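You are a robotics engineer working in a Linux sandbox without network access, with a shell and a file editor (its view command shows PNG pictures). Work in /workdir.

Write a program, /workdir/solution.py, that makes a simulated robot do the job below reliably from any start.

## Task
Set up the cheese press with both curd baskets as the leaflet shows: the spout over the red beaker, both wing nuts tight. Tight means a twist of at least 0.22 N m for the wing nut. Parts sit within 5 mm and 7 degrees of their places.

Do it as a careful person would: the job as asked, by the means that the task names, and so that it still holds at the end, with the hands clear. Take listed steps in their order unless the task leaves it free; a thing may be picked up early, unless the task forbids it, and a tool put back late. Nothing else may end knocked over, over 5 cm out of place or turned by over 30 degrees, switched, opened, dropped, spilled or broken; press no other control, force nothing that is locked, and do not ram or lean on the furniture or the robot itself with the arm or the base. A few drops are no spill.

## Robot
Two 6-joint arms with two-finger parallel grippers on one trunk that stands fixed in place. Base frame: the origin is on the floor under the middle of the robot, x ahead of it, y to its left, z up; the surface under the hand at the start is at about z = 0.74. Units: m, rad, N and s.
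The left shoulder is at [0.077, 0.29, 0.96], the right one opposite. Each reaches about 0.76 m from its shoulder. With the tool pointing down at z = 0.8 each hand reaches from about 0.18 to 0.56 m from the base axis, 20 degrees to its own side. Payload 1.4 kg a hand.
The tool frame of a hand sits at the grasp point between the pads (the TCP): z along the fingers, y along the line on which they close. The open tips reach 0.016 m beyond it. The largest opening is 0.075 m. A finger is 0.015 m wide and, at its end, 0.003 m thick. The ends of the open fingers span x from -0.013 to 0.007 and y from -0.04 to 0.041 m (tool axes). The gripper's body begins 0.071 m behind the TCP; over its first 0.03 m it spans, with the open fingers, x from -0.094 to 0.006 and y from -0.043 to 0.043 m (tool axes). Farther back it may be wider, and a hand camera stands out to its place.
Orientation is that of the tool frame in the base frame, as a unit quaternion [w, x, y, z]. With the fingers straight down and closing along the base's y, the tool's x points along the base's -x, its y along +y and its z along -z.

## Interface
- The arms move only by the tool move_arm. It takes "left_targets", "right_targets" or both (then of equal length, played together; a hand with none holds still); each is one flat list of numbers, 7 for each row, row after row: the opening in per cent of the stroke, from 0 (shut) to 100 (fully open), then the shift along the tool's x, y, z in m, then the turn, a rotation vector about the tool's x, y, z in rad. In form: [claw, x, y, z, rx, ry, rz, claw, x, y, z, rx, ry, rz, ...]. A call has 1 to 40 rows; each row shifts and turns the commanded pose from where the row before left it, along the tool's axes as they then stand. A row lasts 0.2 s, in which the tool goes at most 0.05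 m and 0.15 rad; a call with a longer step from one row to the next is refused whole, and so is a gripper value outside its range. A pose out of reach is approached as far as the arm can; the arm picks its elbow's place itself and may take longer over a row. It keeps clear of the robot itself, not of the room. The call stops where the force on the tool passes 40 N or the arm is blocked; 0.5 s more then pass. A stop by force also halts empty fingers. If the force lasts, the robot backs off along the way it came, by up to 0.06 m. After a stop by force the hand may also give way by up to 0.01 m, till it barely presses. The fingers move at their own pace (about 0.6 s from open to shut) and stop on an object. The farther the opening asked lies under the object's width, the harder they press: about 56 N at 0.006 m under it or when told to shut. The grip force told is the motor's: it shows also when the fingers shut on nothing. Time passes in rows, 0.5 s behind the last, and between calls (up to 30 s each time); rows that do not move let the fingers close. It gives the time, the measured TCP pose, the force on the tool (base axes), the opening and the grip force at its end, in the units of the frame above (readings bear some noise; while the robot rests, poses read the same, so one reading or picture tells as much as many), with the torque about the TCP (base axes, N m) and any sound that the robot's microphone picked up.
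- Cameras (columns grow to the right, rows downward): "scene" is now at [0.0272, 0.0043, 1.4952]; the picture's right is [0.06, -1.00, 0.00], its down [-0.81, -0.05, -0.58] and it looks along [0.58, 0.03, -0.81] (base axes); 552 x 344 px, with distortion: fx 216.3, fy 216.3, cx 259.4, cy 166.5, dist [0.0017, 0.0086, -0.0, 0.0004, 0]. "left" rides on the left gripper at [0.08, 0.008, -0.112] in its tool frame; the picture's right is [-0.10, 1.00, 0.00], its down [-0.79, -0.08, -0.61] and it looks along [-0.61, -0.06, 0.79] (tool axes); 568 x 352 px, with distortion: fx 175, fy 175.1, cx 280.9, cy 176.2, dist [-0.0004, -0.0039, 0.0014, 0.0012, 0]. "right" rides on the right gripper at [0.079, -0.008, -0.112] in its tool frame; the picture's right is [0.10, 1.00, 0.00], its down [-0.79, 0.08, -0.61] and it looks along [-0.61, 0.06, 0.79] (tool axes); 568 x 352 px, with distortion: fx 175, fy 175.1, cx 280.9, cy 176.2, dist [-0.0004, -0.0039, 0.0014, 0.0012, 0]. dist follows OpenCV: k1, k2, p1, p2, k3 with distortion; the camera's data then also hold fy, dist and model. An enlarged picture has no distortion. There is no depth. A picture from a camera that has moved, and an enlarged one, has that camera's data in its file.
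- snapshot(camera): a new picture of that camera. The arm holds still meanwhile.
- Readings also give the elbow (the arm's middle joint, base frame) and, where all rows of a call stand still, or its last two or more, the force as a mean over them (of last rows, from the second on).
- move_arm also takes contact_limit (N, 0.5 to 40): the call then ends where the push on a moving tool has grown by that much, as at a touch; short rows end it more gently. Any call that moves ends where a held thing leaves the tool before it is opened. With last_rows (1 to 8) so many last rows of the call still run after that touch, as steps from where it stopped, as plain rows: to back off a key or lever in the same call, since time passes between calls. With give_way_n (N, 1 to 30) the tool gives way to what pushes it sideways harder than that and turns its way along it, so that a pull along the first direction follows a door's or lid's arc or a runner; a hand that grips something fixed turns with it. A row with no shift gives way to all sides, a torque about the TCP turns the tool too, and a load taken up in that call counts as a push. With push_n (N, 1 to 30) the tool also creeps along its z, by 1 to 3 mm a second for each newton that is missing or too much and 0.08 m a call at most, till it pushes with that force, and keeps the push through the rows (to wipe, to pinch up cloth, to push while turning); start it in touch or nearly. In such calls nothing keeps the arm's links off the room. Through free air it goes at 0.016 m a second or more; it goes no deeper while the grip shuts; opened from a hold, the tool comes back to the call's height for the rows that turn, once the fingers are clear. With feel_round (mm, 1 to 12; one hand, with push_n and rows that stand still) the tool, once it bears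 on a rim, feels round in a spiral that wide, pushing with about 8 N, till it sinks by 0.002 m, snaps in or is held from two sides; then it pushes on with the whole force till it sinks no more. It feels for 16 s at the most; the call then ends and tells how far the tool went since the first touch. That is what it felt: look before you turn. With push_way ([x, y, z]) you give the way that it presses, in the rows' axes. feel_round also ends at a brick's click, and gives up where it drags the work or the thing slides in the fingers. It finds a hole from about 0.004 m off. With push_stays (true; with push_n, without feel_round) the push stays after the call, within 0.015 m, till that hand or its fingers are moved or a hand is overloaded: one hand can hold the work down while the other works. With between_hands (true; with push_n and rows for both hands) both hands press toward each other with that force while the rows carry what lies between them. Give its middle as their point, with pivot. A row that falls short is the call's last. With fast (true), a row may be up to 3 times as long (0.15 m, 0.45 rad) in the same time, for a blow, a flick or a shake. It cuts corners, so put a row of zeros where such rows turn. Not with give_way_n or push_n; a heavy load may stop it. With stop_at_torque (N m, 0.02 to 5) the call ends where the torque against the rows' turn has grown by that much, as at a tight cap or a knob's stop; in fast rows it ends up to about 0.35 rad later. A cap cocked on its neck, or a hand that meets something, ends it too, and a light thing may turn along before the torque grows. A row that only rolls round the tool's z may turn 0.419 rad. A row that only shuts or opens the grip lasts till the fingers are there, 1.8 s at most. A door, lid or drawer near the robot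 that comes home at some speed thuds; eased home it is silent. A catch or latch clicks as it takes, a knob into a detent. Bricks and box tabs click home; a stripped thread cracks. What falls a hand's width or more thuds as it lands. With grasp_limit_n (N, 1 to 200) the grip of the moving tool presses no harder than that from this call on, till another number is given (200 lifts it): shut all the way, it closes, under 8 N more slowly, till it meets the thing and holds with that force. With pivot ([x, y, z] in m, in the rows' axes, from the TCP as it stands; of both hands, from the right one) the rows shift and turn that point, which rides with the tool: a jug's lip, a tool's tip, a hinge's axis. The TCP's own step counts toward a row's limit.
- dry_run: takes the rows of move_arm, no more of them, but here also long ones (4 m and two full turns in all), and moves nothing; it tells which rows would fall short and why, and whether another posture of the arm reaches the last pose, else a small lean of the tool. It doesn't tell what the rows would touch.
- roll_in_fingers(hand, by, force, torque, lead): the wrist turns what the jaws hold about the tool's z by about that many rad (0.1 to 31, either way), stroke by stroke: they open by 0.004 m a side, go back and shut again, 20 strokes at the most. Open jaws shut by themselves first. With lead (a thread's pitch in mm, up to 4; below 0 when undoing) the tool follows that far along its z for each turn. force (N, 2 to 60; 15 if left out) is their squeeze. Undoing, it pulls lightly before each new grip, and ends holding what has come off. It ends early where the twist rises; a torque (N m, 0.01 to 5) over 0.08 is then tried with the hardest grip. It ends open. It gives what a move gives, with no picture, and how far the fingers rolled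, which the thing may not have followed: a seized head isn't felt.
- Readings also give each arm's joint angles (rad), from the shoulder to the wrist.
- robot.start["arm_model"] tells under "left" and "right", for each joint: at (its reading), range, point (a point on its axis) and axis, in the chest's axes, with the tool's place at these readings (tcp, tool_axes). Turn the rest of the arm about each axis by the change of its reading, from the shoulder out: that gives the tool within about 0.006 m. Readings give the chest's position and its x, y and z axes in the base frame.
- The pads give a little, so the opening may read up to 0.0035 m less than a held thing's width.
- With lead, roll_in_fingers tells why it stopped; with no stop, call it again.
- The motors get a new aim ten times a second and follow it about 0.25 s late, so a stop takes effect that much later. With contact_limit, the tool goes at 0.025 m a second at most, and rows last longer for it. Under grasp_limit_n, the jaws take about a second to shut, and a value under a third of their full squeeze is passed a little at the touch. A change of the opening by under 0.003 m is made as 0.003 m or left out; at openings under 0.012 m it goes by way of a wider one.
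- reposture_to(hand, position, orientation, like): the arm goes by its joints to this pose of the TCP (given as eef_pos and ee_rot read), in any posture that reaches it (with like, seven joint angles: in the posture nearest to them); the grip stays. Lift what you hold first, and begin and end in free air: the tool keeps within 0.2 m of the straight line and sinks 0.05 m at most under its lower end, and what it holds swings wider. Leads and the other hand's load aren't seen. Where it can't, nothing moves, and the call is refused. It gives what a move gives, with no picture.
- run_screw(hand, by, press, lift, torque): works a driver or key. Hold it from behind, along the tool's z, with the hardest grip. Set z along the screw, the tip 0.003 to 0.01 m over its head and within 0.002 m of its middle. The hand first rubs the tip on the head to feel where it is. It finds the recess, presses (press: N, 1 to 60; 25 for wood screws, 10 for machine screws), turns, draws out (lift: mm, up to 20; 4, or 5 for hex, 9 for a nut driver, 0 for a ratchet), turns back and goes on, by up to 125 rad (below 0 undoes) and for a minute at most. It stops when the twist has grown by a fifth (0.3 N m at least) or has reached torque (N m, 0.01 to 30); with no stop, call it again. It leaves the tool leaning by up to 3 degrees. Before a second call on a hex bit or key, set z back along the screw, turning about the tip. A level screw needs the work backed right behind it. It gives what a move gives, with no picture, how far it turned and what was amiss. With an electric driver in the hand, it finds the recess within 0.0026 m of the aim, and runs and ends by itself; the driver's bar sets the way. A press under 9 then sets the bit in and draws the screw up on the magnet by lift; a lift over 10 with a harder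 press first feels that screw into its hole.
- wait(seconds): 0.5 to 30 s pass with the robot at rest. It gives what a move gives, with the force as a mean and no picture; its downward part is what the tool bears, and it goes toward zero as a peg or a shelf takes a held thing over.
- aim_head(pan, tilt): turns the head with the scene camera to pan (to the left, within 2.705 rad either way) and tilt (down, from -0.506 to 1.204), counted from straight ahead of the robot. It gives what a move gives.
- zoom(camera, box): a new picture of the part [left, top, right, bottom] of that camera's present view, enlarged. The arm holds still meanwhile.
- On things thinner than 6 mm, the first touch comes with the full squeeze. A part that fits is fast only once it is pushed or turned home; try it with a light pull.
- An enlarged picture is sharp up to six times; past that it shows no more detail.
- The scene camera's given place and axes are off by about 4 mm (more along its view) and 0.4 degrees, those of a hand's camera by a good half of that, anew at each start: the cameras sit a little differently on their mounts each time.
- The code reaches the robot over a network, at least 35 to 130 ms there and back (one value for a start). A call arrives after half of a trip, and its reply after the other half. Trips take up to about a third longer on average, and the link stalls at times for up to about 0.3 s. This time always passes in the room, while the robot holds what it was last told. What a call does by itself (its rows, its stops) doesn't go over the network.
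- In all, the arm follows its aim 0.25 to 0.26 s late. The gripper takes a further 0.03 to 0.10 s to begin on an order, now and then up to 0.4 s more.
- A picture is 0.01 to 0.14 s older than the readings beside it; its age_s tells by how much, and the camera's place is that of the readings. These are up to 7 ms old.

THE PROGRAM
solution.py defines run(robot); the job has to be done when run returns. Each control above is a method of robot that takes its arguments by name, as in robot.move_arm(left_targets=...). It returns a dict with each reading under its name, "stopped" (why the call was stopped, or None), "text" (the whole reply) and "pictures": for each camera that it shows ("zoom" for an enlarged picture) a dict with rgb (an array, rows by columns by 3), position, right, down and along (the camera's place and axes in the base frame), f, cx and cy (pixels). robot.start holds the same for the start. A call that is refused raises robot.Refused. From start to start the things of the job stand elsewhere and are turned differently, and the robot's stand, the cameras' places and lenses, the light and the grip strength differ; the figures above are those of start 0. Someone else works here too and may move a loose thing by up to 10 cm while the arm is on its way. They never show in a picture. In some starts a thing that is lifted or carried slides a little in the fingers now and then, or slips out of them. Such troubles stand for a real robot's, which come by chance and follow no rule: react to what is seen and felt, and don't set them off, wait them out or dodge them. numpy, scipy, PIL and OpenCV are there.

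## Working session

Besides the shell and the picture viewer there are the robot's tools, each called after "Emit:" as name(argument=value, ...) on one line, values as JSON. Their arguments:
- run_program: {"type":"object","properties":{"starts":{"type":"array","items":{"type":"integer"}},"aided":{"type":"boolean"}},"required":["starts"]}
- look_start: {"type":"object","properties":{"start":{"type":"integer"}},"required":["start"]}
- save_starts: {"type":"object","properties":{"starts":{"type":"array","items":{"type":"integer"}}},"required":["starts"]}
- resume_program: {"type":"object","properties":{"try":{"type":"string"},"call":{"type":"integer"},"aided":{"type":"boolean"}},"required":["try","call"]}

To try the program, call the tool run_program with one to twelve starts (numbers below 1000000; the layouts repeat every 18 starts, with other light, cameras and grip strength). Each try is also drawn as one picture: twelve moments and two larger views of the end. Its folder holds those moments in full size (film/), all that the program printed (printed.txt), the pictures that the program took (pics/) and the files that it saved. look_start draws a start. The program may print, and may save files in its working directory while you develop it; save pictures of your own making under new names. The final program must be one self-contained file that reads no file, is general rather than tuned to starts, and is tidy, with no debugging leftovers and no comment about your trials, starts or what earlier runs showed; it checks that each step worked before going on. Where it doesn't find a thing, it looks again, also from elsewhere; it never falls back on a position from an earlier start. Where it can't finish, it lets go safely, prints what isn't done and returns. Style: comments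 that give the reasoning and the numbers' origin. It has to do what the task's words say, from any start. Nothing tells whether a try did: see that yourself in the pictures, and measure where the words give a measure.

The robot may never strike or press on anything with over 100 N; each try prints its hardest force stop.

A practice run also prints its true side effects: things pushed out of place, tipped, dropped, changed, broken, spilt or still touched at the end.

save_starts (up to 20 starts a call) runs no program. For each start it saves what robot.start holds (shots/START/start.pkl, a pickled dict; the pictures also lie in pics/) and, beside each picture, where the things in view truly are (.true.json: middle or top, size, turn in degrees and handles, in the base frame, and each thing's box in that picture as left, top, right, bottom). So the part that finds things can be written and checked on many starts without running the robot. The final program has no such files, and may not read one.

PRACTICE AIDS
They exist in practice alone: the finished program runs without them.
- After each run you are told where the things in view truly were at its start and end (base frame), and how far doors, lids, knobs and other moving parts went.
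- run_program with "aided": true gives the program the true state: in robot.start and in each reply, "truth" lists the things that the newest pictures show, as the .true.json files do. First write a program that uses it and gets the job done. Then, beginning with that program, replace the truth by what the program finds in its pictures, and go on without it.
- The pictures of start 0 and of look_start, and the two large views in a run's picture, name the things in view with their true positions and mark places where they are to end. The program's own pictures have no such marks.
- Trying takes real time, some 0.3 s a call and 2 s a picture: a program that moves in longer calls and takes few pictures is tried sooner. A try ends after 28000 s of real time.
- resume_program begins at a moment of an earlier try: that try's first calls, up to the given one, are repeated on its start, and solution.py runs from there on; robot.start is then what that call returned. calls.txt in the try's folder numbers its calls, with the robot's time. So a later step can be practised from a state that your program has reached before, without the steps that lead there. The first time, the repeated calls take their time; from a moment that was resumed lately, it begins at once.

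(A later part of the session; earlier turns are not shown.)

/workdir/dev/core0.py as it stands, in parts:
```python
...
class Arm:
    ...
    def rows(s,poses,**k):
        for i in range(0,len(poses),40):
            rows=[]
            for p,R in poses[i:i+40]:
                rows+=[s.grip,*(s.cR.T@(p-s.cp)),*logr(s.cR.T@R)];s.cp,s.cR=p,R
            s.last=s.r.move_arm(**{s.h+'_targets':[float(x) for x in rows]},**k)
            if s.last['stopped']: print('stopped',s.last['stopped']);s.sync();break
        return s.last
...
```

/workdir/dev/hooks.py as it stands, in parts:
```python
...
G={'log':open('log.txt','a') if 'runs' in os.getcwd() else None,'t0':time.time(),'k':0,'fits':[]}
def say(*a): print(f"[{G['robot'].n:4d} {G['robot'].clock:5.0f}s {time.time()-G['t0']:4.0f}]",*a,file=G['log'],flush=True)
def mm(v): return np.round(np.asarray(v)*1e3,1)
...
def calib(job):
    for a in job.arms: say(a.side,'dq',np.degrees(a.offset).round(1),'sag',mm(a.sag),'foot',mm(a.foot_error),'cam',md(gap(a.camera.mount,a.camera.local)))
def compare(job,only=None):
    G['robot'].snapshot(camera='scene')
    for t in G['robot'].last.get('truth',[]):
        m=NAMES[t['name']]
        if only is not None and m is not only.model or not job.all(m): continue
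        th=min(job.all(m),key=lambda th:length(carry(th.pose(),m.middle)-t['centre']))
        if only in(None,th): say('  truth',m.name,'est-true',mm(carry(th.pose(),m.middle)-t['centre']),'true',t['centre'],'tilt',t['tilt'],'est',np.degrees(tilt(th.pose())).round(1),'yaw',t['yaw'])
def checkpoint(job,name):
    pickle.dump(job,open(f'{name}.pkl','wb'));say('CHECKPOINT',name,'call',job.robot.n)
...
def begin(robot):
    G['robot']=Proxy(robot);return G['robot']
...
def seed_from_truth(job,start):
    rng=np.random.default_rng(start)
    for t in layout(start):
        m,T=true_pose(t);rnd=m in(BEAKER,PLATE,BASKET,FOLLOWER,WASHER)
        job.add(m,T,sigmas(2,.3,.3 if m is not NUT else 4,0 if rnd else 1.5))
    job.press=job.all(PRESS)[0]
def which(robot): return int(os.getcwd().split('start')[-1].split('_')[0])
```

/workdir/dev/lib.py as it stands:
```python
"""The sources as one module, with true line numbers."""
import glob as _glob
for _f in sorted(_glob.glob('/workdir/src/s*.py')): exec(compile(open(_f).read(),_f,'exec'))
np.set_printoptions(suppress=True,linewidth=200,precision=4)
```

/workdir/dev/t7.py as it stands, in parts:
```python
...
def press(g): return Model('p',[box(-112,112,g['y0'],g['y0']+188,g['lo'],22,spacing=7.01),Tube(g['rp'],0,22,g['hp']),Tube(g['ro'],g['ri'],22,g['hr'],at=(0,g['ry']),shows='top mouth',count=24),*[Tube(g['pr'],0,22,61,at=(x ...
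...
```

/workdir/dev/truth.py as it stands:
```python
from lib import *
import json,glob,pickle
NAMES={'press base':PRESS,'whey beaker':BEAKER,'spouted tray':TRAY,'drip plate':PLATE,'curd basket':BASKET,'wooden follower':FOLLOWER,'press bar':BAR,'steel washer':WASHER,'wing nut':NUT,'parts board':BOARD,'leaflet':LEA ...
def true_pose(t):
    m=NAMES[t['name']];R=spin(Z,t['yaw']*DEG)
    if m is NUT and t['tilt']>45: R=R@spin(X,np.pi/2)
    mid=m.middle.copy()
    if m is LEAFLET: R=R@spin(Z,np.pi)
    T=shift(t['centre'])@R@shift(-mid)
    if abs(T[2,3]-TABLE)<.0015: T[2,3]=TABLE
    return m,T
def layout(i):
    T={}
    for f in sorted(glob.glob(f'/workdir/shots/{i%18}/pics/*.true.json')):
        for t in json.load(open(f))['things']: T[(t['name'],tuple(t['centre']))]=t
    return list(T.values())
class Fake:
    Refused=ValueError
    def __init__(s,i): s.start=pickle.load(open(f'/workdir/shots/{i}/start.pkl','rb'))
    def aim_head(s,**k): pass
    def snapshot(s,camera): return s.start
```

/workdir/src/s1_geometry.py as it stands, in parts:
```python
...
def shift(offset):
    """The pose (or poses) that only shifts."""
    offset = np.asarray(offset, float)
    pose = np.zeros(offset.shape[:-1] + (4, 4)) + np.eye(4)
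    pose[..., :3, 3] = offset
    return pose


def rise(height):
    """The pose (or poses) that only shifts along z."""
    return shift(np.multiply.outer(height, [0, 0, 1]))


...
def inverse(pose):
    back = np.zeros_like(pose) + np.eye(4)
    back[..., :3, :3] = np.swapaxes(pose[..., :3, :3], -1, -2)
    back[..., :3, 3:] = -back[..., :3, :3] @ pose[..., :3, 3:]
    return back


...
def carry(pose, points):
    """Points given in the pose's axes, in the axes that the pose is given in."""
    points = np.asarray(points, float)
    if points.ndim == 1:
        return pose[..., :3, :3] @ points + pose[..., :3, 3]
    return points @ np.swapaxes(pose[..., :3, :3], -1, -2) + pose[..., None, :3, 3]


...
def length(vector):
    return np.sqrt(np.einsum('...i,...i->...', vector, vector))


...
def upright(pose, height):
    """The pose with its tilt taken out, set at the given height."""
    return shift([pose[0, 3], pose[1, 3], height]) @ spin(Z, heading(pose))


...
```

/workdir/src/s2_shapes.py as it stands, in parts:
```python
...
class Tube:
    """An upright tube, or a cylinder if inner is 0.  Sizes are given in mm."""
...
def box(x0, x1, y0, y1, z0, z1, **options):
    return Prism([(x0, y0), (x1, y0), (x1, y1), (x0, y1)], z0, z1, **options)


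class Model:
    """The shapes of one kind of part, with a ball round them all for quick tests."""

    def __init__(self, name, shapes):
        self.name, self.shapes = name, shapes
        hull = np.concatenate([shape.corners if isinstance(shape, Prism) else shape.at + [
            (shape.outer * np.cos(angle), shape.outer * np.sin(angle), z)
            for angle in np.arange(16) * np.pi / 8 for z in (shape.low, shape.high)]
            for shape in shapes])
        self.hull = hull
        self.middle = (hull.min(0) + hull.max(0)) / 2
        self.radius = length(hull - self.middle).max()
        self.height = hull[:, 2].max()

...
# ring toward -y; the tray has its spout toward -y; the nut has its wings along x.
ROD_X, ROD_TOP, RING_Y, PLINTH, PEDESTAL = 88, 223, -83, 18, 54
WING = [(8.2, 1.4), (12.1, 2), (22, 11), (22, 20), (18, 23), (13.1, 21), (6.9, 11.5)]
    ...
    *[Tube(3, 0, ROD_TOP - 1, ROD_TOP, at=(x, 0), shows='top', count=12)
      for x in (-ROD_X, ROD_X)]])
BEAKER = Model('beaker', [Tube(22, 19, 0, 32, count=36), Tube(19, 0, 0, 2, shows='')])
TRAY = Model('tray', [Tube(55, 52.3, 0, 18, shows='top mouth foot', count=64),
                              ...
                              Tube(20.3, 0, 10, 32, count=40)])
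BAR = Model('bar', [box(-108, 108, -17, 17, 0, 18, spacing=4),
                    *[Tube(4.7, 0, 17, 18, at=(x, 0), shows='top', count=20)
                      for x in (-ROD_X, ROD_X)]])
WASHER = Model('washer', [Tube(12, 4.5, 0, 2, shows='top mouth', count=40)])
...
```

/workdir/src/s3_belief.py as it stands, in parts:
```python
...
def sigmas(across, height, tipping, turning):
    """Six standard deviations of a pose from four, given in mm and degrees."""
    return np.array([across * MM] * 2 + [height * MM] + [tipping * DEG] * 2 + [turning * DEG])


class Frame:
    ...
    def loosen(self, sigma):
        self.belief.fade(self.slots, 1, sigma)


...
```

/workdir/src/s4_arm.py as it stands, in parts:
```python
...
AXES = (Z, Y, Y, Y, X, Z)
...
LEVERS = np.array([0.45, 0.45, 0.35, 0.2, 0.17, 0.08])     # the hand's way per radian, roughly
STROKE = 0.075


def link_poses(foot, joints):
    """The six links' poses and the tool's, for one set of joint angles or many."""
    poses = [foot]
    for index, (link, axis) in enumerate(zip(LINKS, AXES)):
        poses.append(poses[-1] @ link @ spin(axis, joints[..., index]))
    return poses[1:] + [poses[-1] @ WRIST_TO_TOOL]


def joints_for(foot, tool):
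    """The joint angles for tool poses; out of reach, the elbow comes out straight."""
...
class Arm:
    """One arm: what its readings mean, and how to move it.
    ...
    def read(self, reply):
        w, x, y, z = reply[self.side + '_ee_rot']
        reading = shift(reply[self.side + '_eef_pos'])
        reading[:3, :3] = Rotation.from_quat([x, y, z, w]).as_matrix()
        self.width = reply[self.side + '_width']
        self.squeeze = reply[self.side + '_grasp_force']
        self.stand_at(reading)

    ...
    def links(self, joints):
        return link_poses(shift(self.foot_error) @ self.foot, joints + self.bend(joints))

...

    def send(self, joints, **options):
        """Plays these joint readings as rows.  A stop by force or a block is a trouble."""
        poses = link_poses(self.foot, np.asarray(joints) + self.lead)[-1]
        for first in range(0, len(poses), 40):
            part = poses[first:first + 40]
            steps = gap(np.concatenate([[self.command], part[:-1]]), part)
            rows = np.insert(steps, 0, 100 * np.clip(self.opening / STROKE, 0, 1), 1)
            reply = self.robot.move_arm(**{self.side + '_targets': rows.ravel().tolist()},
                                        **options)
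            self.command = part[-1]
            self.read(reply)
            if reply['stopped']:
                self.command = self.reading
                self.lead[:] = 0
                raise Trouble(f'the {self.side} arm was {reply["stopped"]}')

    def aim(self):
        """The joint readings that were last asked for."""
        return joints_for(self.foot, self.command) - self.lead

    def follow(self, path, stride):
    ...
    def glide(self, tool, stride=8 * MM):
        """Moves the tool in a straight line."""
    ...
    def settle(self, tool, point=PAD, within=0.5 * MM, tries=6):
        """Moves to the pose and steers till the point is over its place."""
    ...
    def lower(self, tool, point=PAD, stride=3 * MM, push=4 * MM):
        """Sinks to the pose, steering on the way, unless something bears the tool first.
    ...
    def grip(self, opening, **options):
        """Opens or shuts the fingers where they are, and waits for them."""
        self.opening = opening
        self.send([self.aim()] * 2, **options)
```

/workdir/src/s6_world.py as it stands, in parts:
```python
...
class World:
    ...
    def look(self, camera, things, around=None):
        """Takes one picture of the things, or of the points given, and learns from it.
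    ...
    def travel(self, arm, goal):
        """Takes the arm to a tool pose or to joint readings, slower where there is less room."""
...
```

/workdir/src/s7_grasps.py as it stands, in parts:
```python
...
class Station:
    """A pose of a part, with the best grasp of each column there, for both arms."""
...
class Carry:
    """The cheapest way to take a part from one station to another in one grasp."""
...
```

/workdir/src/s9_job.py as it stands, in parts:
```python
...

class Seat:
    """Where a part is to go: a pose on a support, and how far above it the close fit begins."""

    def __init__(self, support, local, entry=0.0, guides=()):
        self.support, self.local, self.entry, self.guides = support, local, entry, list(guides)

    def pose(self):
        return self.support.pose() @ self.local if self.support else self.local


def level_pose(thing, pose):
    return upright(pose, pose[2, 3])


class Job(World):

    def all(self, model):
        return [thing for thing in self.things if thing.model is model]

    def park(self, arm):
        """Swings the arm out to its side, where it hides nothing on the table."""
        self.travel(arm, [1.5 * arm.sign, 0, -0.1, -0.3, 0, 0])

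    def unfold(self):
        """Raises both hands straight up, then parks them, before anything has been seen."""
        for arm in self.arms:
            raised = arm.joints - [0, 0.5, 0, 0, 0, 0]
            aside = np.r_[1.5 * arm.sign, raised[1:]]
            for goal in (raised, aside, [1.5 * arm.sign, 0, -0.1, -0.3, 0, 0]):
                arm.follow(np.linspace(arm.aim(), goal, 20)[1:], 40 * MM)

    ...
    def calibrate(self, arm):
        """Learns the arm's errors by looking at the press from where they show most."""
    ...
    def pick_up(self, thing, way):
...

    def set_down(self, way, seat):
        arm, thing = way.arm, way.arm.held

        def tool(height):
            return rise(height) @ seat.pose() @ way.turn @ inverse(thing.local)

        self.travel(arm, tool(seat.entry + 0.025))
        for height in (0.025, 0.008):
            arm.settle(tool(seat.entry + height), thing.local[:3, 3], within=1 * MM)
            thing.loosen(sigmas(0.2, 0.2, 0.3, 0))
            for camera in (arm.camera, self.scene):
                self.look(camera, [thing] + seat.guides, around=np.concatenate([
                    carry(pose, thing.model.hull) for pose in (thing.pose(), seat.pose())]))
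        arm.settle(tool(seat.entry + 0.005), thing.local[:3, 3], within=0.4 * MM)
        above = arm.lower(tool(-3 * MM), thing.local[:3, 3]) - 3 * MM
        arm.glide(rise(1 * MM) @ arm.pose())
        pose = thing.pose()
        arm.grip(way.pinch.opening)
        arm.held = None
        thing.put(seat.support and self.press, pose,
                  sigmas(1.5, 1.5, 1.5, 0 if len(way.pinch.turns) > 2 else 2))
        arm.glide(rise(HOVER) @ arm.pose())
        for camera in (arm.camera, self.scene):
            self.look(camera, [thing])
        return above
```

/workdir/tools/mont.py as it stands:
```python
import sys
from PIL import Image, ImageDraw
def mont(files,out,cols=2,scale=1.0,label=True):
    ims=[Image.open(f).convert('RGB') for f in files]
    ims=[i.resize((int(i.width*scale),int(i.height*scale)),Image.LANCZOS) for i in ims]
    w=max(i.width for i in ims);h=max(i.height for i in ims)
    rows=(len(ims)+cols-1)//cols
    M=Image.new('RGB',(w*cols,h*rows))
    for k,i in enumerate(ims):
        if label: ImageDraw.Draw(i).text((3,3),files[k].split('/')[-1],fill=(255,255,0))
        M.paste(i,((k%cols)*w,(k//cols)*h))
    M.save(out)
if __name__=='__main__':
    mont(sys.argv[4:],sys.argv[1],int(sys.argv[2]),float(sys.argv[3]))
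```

```bash
cd /workdir
python3 - <<'E'
import re
p='src/s2_shapes.py';s=open(p).read()
a=s.index("ROD_X, ROD_TOP");b=s.index("BAR = Model")
s=s[:a]+'''ROD_X, ROD_TOP, RING_Y, PLINTH, PEDESTAL = 88, 223, -82.7, 22, 58
WING = [(8.2, 1.4), (12.1, 2), (22, 11), (22, 20), (18, 23), (13.1, 21), (6.9, 11.5)]
PRESS = Model('press', [
    box(-112, 112, -118, 70, 4, PLINTH, spacing=7),
    Tube(56, 0, PLINTH, PEDESTAL),
    Tube(27, 23, PLINTH, 24.2, at=(0, RING_Y), shows='top mouth', count=24),
    *[Tube(3.8, 0, PLINTH, 63, at=(x, y), shows='sides') for x in (-42.7, 42.7)
      for y in (-42.7, 42.7)],
    *[Tube(3.8, 0, 30, ROD_TOP - 1.5, at=(x, 0), shows='sides') for x in (-ROD_X, ROD_X)],
    *[Tube(2.9, 0, ROD_TOP - 1.5, ROD_TOP, at=(x, 0), shows='top', count=12)
      for x in (-ROD_X, ROD_X)]])
BEAKER = Model('beaker', [Tube(22, 18.9, 1, 32, count=36), Tube(21, 0, 0, 3, shows='')], 0.03)
TRAY = Model('tray', [Tube(55, 52.4, 1.6, 18, shows='top mouth foot', count=64),
                      Tube(53, 0, 0, 4, shows=''), box(-9, 9, -76, -54, 3, 11.6, spacing=2.5)], 0.1)
PLATE = Model('drip plate', [Tube(55, 52.4, 8.5, 25, shows='top mouth foot', count=64),
                             Tube(53, 0, 7, 11, shows=''), Tube(26, 23, 0, 7, shows='')], 0.1)
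BASKET = Model('basket', [Tube(48, 45.4, 50.4, 52, shows='top', count=64),
                          Tube(48, 43.9, 1.4, 50.4, shows='mouth foot sides', count=64),
                          Tube(44, 0, 0, 28, shows='top')], 0.25)
FOLLOWER = Model('follower', [Tube(42.5, 0, 2, 11, shows='top foot', count=64),
                              Tube(22, 0, 0, 30.5, shows=''), Tube(22, 0, 11, 12, shows='foot'),
                              Tube(20.4, 0, 30.5, 32, shows='top', count=40)], 0.06)
'''+s[b:]
s=s.replace("def __init__(self, name, shapes):\n        self.name, self.shapes = name, shapes","def __init__(self, name, shapes, mass=0.0):\n        self.name, self.shapes, self.mass = name, shapes, mass")
s=s.replace("                      for x in (-ROD_X, ROD_X)]])\nWASHER","                      for x in (-ROD_X, ROD_X)]], 0.08)\nWASHER")
open(p,'w').write(s)
p='src/s4_arm.py';s=open(p).read()
s=s.replace("STROKE = 0.075\n","STIFFNESS = np.array([90, 90, 90, 10, 10, 10])      # N m per radian, from pressing on the table\nSTROKE = 0.075\n")
s=s.replace('''    def send(self, joints, **options):
        """Plays these joint readings as rows.  A stop by force or a block is a trouble."""
        poses = link_poses(self.foot, np.asarray(joints) + self.lead)[-1]
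''','''    def droop(self, joints):
        """How far the soft joints yield to the weight of what the hand holds."""
        if not self.held:
            return 0
        *links, tool = self.links(joints)
        load = carry(tool @ self.held.local, self.held.model.middle)
        levers = [np.cross(link[..., :3, axis], load - link[..., :3, 3])[..., 2]
                  for link, axis in zip(links, AXES)]
        return -9.81 * self.held.model.mass * np.stack(levers, -1) / STIFFNESS

    def send(self, joints, **options):
        """Plays these joint readings as rows.  A stop by force or a block is a trouble."""
        joints = np.asarray(joints)
        poses = link_poses(self.foot, joints + self.lead - self.droop(joints))[-1]
''')
s=s.replace('''        return joints_for(self.foot, self.command) - self.lead
''','''        joints = joints_for(self.foot, self.command) - self.lead
        return joints + self.droop(joints + self.droop(joints))
''')
open(p,'w').write(s)
p='src/s9_job.py';s=open(p).read()
s=s.replace('''def level_pose(thing, pose):
    return upright(pose, pose[2, 3])


''','')
a=s.index("class Seat");b=s.index("class Job")
s=s[:a]+'''class Seat:
    """Where a part is to go.  Lengths are given in mm.

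    place is in the press's axes.  The part has a close fit from entry above it, and is let go
    at drop above it.  Inside or on a support it can only be play off that support's middle.
    """

    def __init__(self, press, place, entry, support=None, play=0, drop=0, rods=()):
        self.press, self.place, self.support = press, np.multiply(place, MM), support
        self.entry, self.play, self.drop, self.rods = entry * MM, play * MM, drop * MM, rods
        self.guides = [support, press] if support else [press]

    def pose(self):
        place = self.place.copy()
        if self.support:
            off = (inverse(self.press.pose()) @ self.support.pose())[:2, 3]
            place[:2] = off * max(0, 1 - self.play / (length(off) + 1e-9))
        return self.press.pose() @ shift(place)


'''+s[b:]
a=s.index("    def set_down")
s=s[:a]+'''    def line_up(self, way, seat):
        """Brings the held part just over its seat, seen with it from the hand and the head."""
        arm, thing = way.arm, way.arm.held

        def tool(height):
            return rise(height) @ seat.pose() @ way.turn @ inverse(thing.local)

        self.travel(arm, tool(seat.entry + 0.025))
        for height in (0.022, 0.007):
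            arm.settle(tool(seat.entry + height), thing.local[:3, 3], within=1 * MM)
            thing.loosen(sigmas(0.2, 0.2, 0.3, 0))
            tips = [carry(self.press.pose(), [x * MM, 0, ROD_TOP * MM]) for x in seat.rods]
            views = [tip + 0.025 * np.r_[np.eye(3), -np.eye(3)] for tip in tips] or [np.concatenate(
                [carry(pose, thing.model.hull) for pose in (thing.pose(), seat.pose())])]
            for camera in (arm.camera, self.scene):
                for view in views:
                    self.look(camera, [thing] + seat.guides, around=view)
        arm.settle(tool(seat.entry + 0.004), thing.local[:3, 3], within=0.5 * MM)
        return tool

    def set_down(self, way, seat):
        arm, thing = way.arm, way.arm.held
        tool = self.line_up(way, seat)
        if seat.rods:
            arm.lower(tool(seat.entry - 3 * MM), thing.local[:3, 3], stride=1.5 * MM)
        goal = seat.drop or -3 * MM
        above = arm.lower(tool(goal), thing.local[:3, 3]) + goal
        arm.glide(rise(1 * MM) @ arm.pose())
        pose = rise(-seat.drop) @ thing.pose()
        arm.grip(way.pinch.opening)
        arm.held = None
        arm.lead[:] = 0
        thing.put(self.press, pose, sigmas(1.5, 1.5, 1.5, 0 if len(way.pinch.turns) > 2 else 2))
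        arm.glide(rise(HOVER) @ arm.pose())
        for camera in (arm.camera, self.scene):
            self.look(camera, [thing])
        return above
'''
open(p,'w').write(s)
p='dev/hooks.py';s=open(p).read()
s+='''
_send=Arm.send
def send(self,joints,**k):
    try: return _send(self,joints,**k)
    finally:
        r=G['robot'].last
        if G['log']: pickle.dump(dict(n=G['robot'].n,side=self.side,cmd=joints_for(self.foot,self.command),q=self.joints.copy(),held=self.held and self.held.model.name,droop=self.droop(self.joints),mass=self.held and self.held.model.mass,F=r.get(self.side+'_force'),M=r.get(self.side+'_moment'),w=self.width),open('sends.pkl','ab'))
Arm.send=send
def sends(path):
    f=open(path,'rb');out=[]
    while True:
        try: out.append(pickle.load(f))
        except EOFError: return out
'''
open(p,'w').write(s)
E
cat > solution.py <<'E'
import sys;sys.path.insert(0,'/workdir/dev')
from hooks import *
def run(robot):
    robot=begin(robot);job=Job(robot);job.unfold();seed_from_truth(job,which(robot));P=job.press
    job.look(job.scene,[P])
    for a in job.arms: job.calibrate(a);job.park(a)
    calib(job);checkpoint(job,'cal')
    below=None;done=[]
    for m,place,entry,play,drop,rods in [(BEAKER,(0,RING_Y,22),3,0,0,()),(TRAY,(0,0,58),7,0,0,()),(BASKET,(0,0,62),14,3,0,()),(FOLLOWER,(0,0,90),24,.5,0,()),(PLATE,(0,0,115),7,.3,0,()),(BASKET,(0,0,126),14,3,0,()),(FOLLOWER,(0,0,154),24,.5,0,()),(BAR,(0,0,186),37,0,0,(-88,88)),(WASHER,(88,0,204),19,0,9,(88,)),(WASHER,(-88,0,204),19,0,9,(-88,))]:
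        seat=Seat(P,place,entry,below if play else None,play,drop,rods)
        end=Station(job,job.all(m)[0],rise(seat.drop)@seat.pose())
        way,th=min([(Carry(Station(job,t,t.pose()),end),t) for t in job.all(m) if t not in done],key=lambda x:x[0].cost)
        say('PART',m.name,way.arm.side,way.cost)
        for a in job.arms:
            if a is not way.arm and abs(a.joints[0])<1.4: job.park(a)
        job.pick_up(th,way);compare(job,th)
        say('above',mm(job.set_down(way,seat)));compare(job,th);done.append(th)
        below=th
        checkpoint(job,'part%d'%len(done))
    calib(job)
E
cd dev; python3 -c "import hooks"
```

```text
(no output)
```

Emit:
run_program(starts=[1], aided=true)

```text
start 1: the program crashed; ended at 511 s after 453 calls; force stops 0; side effects: none; picture: runs/016_start1/film.png
truly, at the start (base frame, m): press base middle [0.451, 0.06, 0.851], turned -175.0 degrees; whey beaker middle [0.286, 0.012, 0.756], turned -163.0 degrees; spouted tray middle [0.298, -0.145, 0.749], turned -156.0 degrees; drip plate middle [0.519, -0.15, 0.752], turned -104.0 degrees; curd basket middle [0.287, 0.241, 0.766], turned 110.0 degrees; wooden follower middle [0.28, 0.418, 0.756], turned -92.0 degrees; curd basket middle [0.487, 0.249, 0.766], turned 9.0 degrees; wooden follower middle [0.559, 0.427, 0.756], turned -32.0 degrees; press bar middle [0.548, -0.377, 0.749], turned -176.0 degrees; steel washer middle [0.36, -0.291, 0.757], turned -93.0 degrees; steel washer middle [0.407, -0.293, 0.757], turned -93.0 degrees; wing nut middle [0.492, -0.257, 0.748], turned -90.0 degrees; wing nut middle [0.312, -0.288, 0.759], turned -93.0 degrees; parts board middle [0.335, -0.289, 0.748], turned -93.0 degrees
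truly, at the end (base frame, m): press base middle [0.451, 0.06, 0.851], turned -175.0 degrees; whey beaker middle [0.446, 0.118, 0.779], turned 36.0 degrees; spouted tray middle [0.452, 0.046, 0.807], turned -175.0 degrees; drip plate middle [0.455, 0.037, 0.867], turned -128.0 degrees; curd basket middle [0.453, 0.035, 0.828], turned -119.0 degrees; wooden follower middle [0.454, 0.035, 0.846], turned 155.0 degrees; curd basket middle [0.454, 0.035, 0.892], turned -11.0 degrees; wooden follower middle [0.453, 0.035, 0.91], turned -86.0 degrees; press bar middle [0.454, 0.036, 0.935], turned -175.0 degrees; steel washer middle [0.36, -0.291, 0.757], turned -93.0 degrees; steel washer middle [0.366, 0.028, 0.945], turned -111.0 degrees; wing nut middle [0.492, -0.257, 0.748], turned -90.0 degrees; wing nut middle [0.312, -0.288, 0.759], turned -93.0 degrees; parts board middle [0.335, -0.289, 0.748], turned -93.0 degrees
Traceback (most recent call last):
  File "solution.py", line 16, in run
    job.pick_up(th,way);compare(job,th)
    ~~~~~~~~~~~^^^^^^^^
  File "/workdir/src/s9_job.py", line 86, in pick_up
    raise Trouble(f'the fingers met something on their way round the {thing.model.name}')
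lib.Trouble: the fingers met something on their way round the washer
```

```bash
cd /workdir; grep -E "truth|PART|above|CHECK|dq" runs/016_start1/log.txt | cut -c1-150 | sed 's/ est .*//' | tail -42; awk '/PART washer/{c++} c==2' runs/016_start1/log.txt | cut -c16-170
```

```text
[ 207   265s  197] above 10.3
[ 208   265s  198]   truth follower est-true [ 0.4 -0.7 -0.2] true [0.454, 0.034, 0.846] tilt 0
[ 208   265s  198] CHECKPOINT part4 call 208
[ 208   265s  198] PART drip plate right 0.7197063908430631
[ 221   285s  208] lower right above 0.1 miss [-0.3  0.3 -0.1] F [0.0, 0.2, 1.0]
[ 225   288s  211]   truth drip plate est-true [0.7 1.  0.6] true [0.517, -0.149, 0.785] tilt 2
[ 248   307s  232] lower right above 2.5 miss [-1.  -0.4 -2.5] F [-11.1, -7.4, -1.6]
[ 253   311s  236] above -0.5
[ 254   311s  236]   truth drip plate est-true [ 1.5 -1.2 -0.8] true [0.454, 0.037, 0.867] tilt 0
[ 254   311s  236] CHECKPOINT part5 call 254
[ 254   311s  236] PART basket left 0.5370050335670689
[ 266   328s  244] lower left above -0.1 miss [-0.9  0.4  0.1] F [5.5, 1.1, 0.0]
[ 270   331s  248]   truth basket est-true [ 1.9 -0.4  1.4] true [0.487, 0.25, 0.802] tilt 1
[ 289   348s  264] lower left above 3.0 miss [-0.8  0.2 -3. ] F [5.9, -3.8, 4.3]
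[ 294   352s  268] above -0.0
[ 295   352s  269]   truth basket est-true [ 0.6 -0.9 -1.1] true [0.454, 0.035, 0.892] tilt 0
[ 295   352s  269] CHECKPOINT part6 call 295
[ 295   352s  269] PART follower left 0.7774365431857021
[ 307   365s  275] lower left above 0.1 miss [-0.7  0.2 -0.1] F [0.5, -0.1, 1.6]
[ 311   368s  279]   truth follower est-true [ 1.9  0.1 -0. ] true [0.555, 0.428, 0.794] tilt 1
[ 331   387s  297] lower left above 3.4 miss [ 0.1 -0.5 -3.4] F [4.3, -2.6, 2.3]
[ 336   390s  301] above 0.4
[ 337   390s  301]   truth follower est-true [ 0.8 -0.9 -1.3] true [0.453, 0.035, 0.91] tilt 0
[ 337   390s  301] CHECKPOINT part7 call 337
[ 337   390s  301] PART bar right 1.1023815035628237
[ 350   409s  310] lower right above -2.4 miss [1.7 0.5 2.4] F [-4.8, 1.2, 1.8]
[ 354   412s  313]   truth bar est-true [ 0.9 -1.9  0.9] true [0.544, -0.377, 0.781] tilt 1
[ 376   433s  335] lower right above -0.1 miss [-0.3  0.8  0.1] F [9.8, 11.0, 3.3]
[ 390   444s  345] lower right above 4.1 miss [-0.9 -0.7 -4.1] F [6.4, 7.4, 5.8]
[ 395   448s  349] above 1.1
[ 396   448s  350]   truth bar est-true [ 0.4 -0.7 -1.1] true [0.454, 0.036, 0.935] tilt 0
[ 396   448s  350] CHECKPOINT part8 call 396
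[ 396   448s  350] PART washer right 1.8130264059507617
[ 407   459s  356] lower right above -0.5 miss [ 0.8 -0.5  0.5] F [-0.8, 0.1, 1.5]
[ 411   463s  361]   truth washer est-true [-0.9 -0.4 -0.1] true [0.404, -0.293, 0.794] tilt 1
[ 425   476s  380] lower right above 0.3 miss [ 0.5 -0.4 -0.3] F [1.9, 3.6, 1.5]
[ 428   479s  383] lower right above 0.1 miss [-0.2  0.1 -0.1] F [0.5, 1.5, 0.9]
[ 433   482s  389] above 9.1
[ 434   482s  389]   truth washer est-true [ 1.4 -0.3 -0.7] true [0.366, 0.028, 0.945] tilt 0
[ 434   482s  389] CHECKPOINT part9 call 434
[ 434   482s  389] PART washer left 2.8330389650506103
[ 452   509s  403] lower left above 13.5 miss [  0.6   3.2 -13.5] F [7.4, -15.3, -1.2]
89] PART washer left 2.8330389650506103
92] travel right to [ 0.087 -0.614  1.068] q [-1.5  -0.   -0.09 -0.3  -0.    0.  ]
95] travel left to [ 0.359 -0.284  0.809] q [-1.13  1.29 -1.03 -1.04  0.03  0.12]
96] steer       miss [-1.7  1.8 -5.2] rot [0.38 0.49 0.15] lead [ -1.1  -3.4   9.2 -10.6  -5.8  -1.3]
97] steer       miss [ 0.1  1.6 -3.9] rot [-0.31  0.1  -0.16] lead [ -0.7  -8.9  17.1  -7.2 -10.9  -3.3]
97] settle left miss [ 0.1  1.6 -3.9] 0.36
97]   fit 99 left washer n=80 sc=0.98 d=[-0.7 -6.6  4.2] [-0.7 -0.  -0. ] chi=3.6 sig=[2.4 2.7 1.5]
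98] settle left miss [-0.4  0.6 -7.9] 0.63
98]   fit 100 left washer n=80 sc=0.98 d=[-1.   0.3 -1.2] [ 0.1  0.1 -0. ] chi=3.3 sig=[1.  0.6 0.7]
99] steer       miss [-1.4  4.  -8.2] rot [-0.23  1.07 -0.16] lead [ -0.1   8.2 -14.4   1.1  -9.3  -0.4]
00] steer       miss [ 0.5 -0.9 -2.9] rot [-0.2  -0.24 -0.03] lead [ -0.2   6.2 -17.1  19.   -6.8   1.7]
00] steer       miss [-0.6  1.3 -5.4] rot [-0.28  0.1  -0.06] lead [ -0.9   8.1 -19.5  16.7  -3.9   2.6]
01] steer       miss [ 0.3 -1.6  0.9] rot [ 0.26 -0.66  0.  ] lead [-1.8 -2.7  1.7  7.7  0.2  4.1]
01] steer       miss [ 0.7 -1.9  4.8] rot [ 0.16 -0.77 -0.07] lead [ -1.4 -12.5  25.8 -14.8  -3.    3.6]
01] steer       miss [-1.1  1.  -3.9] rot [0.2  0.28 0.12] lead [ -1.1 -21.1  30.  -30.   -4.9   3.9]
01] settle left miss [-1.1  1.  -3.9] 0.37
02] steer       miss [-0.1  0.3 -2.8] rot [0.23 0.15 0.1 ] lead [ -1.1 -24.2  30.  -28.1  -7.5   2.6]
02] steer       miss [ 0.4  1.4 -3.2] rot [-0.33  0.49  0.  ] lead [ -0.3 -22.2  25.  -23.5 -10.9   0.7]
03] steer       miss [  0.6   3.2 -10.5] rot [-0.31  0.93  0.03] lead [ -0.3 -15.8   8.9  -7.7  -7.    0.8]
03] lower left above 13.5 miss [  0.6   3.2 -13.5] F [7.4, -15.3, -1.2]
```

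```bash
cd /workdir/dev; python3 - <<'E'
from hooks import *
S=sends('../runs/016_start1/sends.pkl')
for name in (None,'beaker','tray','basket','follower','drip plate','bar'):
    R=[s for s in S if s['held']==name]
    E=np.array([s['q']-s['cmd'] for s in R])*1e3
    print(name,len(R),'err',E.mean(0).round(1),'model',(np.mean([s['droop'] for s in R],0)*1e3).round(1),R[0]['mass'])
E
grep -A60 "PART bar" ../runs/016_start1/log.txt | grep -E "fit|settle" | cut -c16-150; grep -A70 -m1 "PART washer" ../runs/016_start1/log.txt | grep -E "fit|settle|grip" | cut -c16-150
```

```text
None 149 err [ 1.6 -5.   0.8  1.5 -0.  -1. ] model 0.0 None
beaker 19 err [ 0.9 -6.3  2.3  4.7  2.8  1.1] model [ 0.   1.3  0.7  0.1  1.2 -0. ] 0.03
tray 14 err [ 1.2  2.6  3.6  5.5 -4.  -2.6] model [ 0.   5.3  3.2  5.9 -4.3 -0.1] 0.1
basket 37 err [ 0.3  2.1 12.1  8.3  9.   0.8] model [ 0.  11.7  7.6  8.3  9.2 -0.8] 0.25
follower 44 err [-0.7 -3.7  5.   4.8  1.5  0.9] model [ 0.   2.8  1.8  1.1 -0.1 -0. ] 0.06
drip plate 22 err [ 5.   4.4  6.5  5.1 -6.8 -3. ] model [ 0.   5.4  3.4  5.7 -3.7  1.7] 0.1
bar 31 err [ 3.6  3.4 12.1  3.4  3.  -3.1] model [0.  4.3 2.8 6.2 2.8 0. ] 0.08
05] settle right miss [-1.9  0.7 -1.6] 0.30
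06]   fit 77 right bar n=152 sc=0.91 d=[-0.3 -1.1 -2. ] [0.  0.4 0. ] chi=2.1 sig=[2.8 2.5 1.1]
07] settle right miss [-1.3  1.1 -2. ] 0.32
07]   fit 78 right bar n=157 sc=0.90 d=[-0.3 -1.1 -0.1] [-0.   0.  -0.1] chi=3.0 sig=[0.4 0.4 0.4]
08] settle right miss [-0.9  0.3 -2.8] 0.38
13]   fit 79 right bar n=155 sc=0.89 d=[-0.1 -0.5  0.3] [ 0.5 -0.1 -0.2] chi=0.4 sig=[1.5 1.5 1.6]
21] settle right miss [-0.2 -0.3  3. ] 0.25
22]   fit 80 right bar n=83 sc=0.88 d=[0.  0.1 0. ] [-0.1 -0.   0.1] chi=0.9 sig=[0.2 0.3 0.2]
22]   fit 80 right press not in view
22]   fit 81 right bar n=31 sc=0.84 d=[ 0.1  0.  -0. ] [ 0.1 -0.1  0. ] chi=1.6 sig=[0.2 0.1 0.1]
22]   fit 81 right press n=70 sc=0.63 d=[1.4 1.9 1.7] [ 0.2 -0.2 -0.1] chi=1.9 sig=[1.5 1.6 1. ]
23]   fit 82 scene bar not in view
23]   fit 82 scene press not in view
24]   fit 83 scene bar n=32 sc=0.94 d=[ 0.  -0.1  0. ] [0. 0. 0.] chi=0.5 sig=[0.4 0.3 0.4]
24]   fit 83 scene press n=225 sc=0.71 d=[ 0. -0. -0.] [-0.  0. -0.] chi=0.3 sig=[0.1 0.  0.2]
26] settle right miss [-0.5  0.2  2.6] 0.32
27]   fit 84 right bar n=79 sc=0.83 d=[ 0.  0. -0.] [-0.1  0.   0. ] chi=0.4 sig=[0.2 0.2 0.2]
27]   fit 84 right press not in view
27]   fit 85 right bar n=51 sc=0.75 d=[ 0.   0.  -0.1] [ 0.1 -0.1  0. ] chi=1.3 sig=[0.2 0.1 0.1]
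28]   fit 85 right press n=83 sc=0.63 d=[ 1.1 -1.4  0.3] [-0.1 -0.1 -0.1] chi=2.5 sig=[0.7 0.8 0.6]
28]   fit 86 scene bar not in view
28]   fit 86 scene press not in view
29]   fit 87 scene bar n=50 sc=0.84 d=[-0.1  0.3 -0. ] [ 0. -0.  0.] chi=1.3 sig=[0.3 0.2 0.4]
29]   fit 87 scene press n=215 sc=0.72 d=[ 0. -0. -0.] [-0.  0. -0.] chi=0.3 sig=[0.1 0.  0.2]
34] settle right miss [ 0.3 -0.1  5.9] 0.55
52] settle right miss [ 0.7 -1.2 -0.1] 0.33
52]   fit 90 right washer n=80 sc=0.98 d=[-1.1 -2.2 -0.5] [-0.1  0.2 -0. ] chi=1.2 sig=[2.3 2.6 0.8]
53] settle right miss [-0.5 -1.6 -1. ] 0.33
54]   fit 91 right washer n=80 sc=0.97 d=[-0.3  0.4 -0.1] [-0.  0.  0.] chi=1.3 sig=[0.6 0.5 0.6]
54] settle right miss [0.9 0.4 0.3] 0.35
58] grip right 0.0 -> 21.6 16.4N
60]   fit 92 right washer n=63 sc=0.95 d=[0.2 0.8 0.5] [-0.2  0.3 -0. ] chi=0.6 sig=[1.5 1.5 1.6]
68] settle right miss [-0.3 -0.3  2.1] 0.59
69]   fit 93 right washer n=62 sc=0.87 d=[-0.  0.  0.] [-0.1  0.   0. ] chi=0.2 sig=[0.9 0.5 0.8]
69]   fit 93 right press not in view
69]   fit 94 scene washer not in view
69]   fit 94 scene press n=239 sc=0.71 d=[ 0. -0. -0.] [-0.  0. -0.] chi=0.3 sig=[0.1 0.  0.2]
71] settle right miss [ 0.4 -0.8  2.4] 0.67
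72]   fit 95 right washer n=62 sc=0.88 d=[-0.1 -0.1  0.1] [ 0.  0. -0.] chi=0.2 sig=[0.8 0.4 0.7]
72]   fit 95 right press not in view
72]   fit 96 scene washer not in view
72]   fit 96 scene press n=223 sc=0.71 d=[ 0. -0. -0.] [-0.  0. -0.] chi=0.3 sig=[0.1 0.  0.2]
77] settle right miss [ 0.2 -0.3  3.1] 0.21
86] grip right 36.0 -> 35.6 0.0N
88]   fit 97 right washer n=62 sc=0.89 d=[-0.6  2.1  1.7] [ 0.2 -0.1  0. ] chi=1.5 sig=[1.8 1.8 1.7]
89]   fit 98 scene washer n=56 sc=0.71 d=[ 0.5 -0.5  0.6] [ 0.  -0.1  0. ] chi=1.0 sig=[1.  0.9 1.1]
97] settle left miss [ 0.1  1.6 -3.9] 0.36
97]   fit 99 left washer n=80 sc=0.98 d=[-0.7 -6.6  4.2] [-0.7 -0.  -0. ] chi=3.6 sig=[2.4 2.7 1.5]
98] settle left miss [-0.4  0.6 -7.9] 0.63
98]   fit 100 left washer n=80 sc=0.98 d=[-1.   0.3 -1.2] [ 0.1  0.1 -0. ] chi=3.3 sig=[1.  0.6 0.7]
01] settle left miss [-1.1  1.  -3.9] 0.37
```

```bash
cd /workdir; grep -B22 "above 10.3" runs/016_start1/log.txt | cut -c16-150; grep -A30 -m1 "PART follower" runs/016_start1/log.txt | grep travel; rm -f view/*; python3 tools/mont.py view/a1.png 3 1 runs/016_start1/fits/0{78,84,85,87,91,92,95,97,98}.jpg
```

```text
83]   fit 46 left press n=78 sc=0.77 d=[-0.2 -0.  -0.1] [-0.   0.1  0. ] chi=1.0 sig=[0.2 0.2 0.3]
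83]   fit 47 scene follower n=106 sc=0.81 d=[-0.1 -0.1 -0. ] [ 0.1 -0.  -0. ] chi=1.0 sig=[0.2 0.2 0.4]
83]   fit 47 scene basket n=117 sc=0.68 d=[-0. -0. -0.] [-0. -0. -0.] chi=0.4 sig=[0.1 0.2 0.3]
83]   fit 47 scene press n=246 sc=0.70 d=[ 0. -0. -0.] [-0.  0. -0.] chi=0.6 sig=[0.2 0.  0.3]
85] steer       miss [-0.4  0.7 -3.5] rot [ 0.14  0.05 -0.04] lead [  0.   10.  -17.4  12.    3.3   2.2]
86] steer       miss [-0.7  0.2 -3.7] rot [ 0.14  0.05 -0.04] lead [  1.1   9.2 -16.   12.6   1.7   1.5]
87] steer       miss [ 1.1 -0.4 -1.8] rot [ 0.07 -0.3  -0.04] lead [  1.4   8.5 -14.7  13.3   0.2   1.7]
87] steer       miss [ 0.5 -0.8 -2. ] rot [-0.33 -0.07  0.17] lead [  2.8   8.  -13.9   9.8  -2.    1. ]
88] steer       miss [ 0.4 -0.7 -1.9] rot [-0.14 -0.18 -0.01] lead [  0.7   7.9 -13.8   7.5   1.8   1.2]
89] steer       miss [ 0.8  0.2 -1.7] rot [-0.13 -0.18 -0.01] lead [ -0.2   6.7 -11.6   3.9   2.9   2.3]
89] settle left miss [ 0.8  0.2 -1.7] 0.22
89] steer       miss [-0.2  0.5 -4.2] rot [-0.08 -0.08 -0.02] lead [ 0.4  5.1 -8.9  0.2  3.6  2. ]
90] steer       miss [-0.7  0.2 -0.3] rot [0.12 0.22 0.22] lead [ 0.6  1.7 -2.9 -3.6  4.1  2.1]
91] steer       miss [-0.1  0.4 -1.4] rot [0.27 0.01 0.19] lead [ 0.2  3.2 -5.6  0.5  3.6 -0.3]
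92] steer       miss [ 0.3 -0.1 -1.4] rot [ 0.21 -0.09  0.2 ] lead [ 1.6  3.5 -6.1  2.   0.3 -4.1]
92] steer       miss [ 0.7 -1.   1.4] rot [ 0.1  -0.18 -0.15] lead [ 2.6  4.1 -7.2  2.4 -2.7 -7.6]
93] steer       miss [-0.1 -0.7 -1.2] rot [-0.19  0.01 -0.  ] lead [  3.    5.9 -10.4   2.2  -4.7  -5.9]
94] steer       miss [-1.1  0.7 -3.3] rot [ 0.03  0.41 -0.18] lead [  1.1   6.  -10.5   1.4  -2.1  -4. ]
94] lower left above 13.3 miss [ -1.1   0.7 -13.3] F [0.4, -0.6, 0.5]
95] grip left 57.0 -> 57.4 0.0N
97]   fit 48 left follower n=145 sc=0.62 d=[ 0.2 -0.2 -9.5] [ 0.4  0.4 -0. ] chi=5.9 sig=[1.7 1.7 1.6]
97]   fit 49 scene follower n=79 sc=0.59 d=[-1.   0.8 -0.7] [ 0.1  0.2 -0. ] chi=2.1 sig=[0.7 0.7 0.7]
97] above 10.3
[ 161   224s  160] travel left to [0.277 0.416 0.812] q [ 0.56  0.07  0.87 -1.18  0.08  0.54]
[ 177   243s  174] travel left to [0.453 0.039 0.911] q [-0.61  0.76 -0.57 -0.44 -0.06 -0.25]
```

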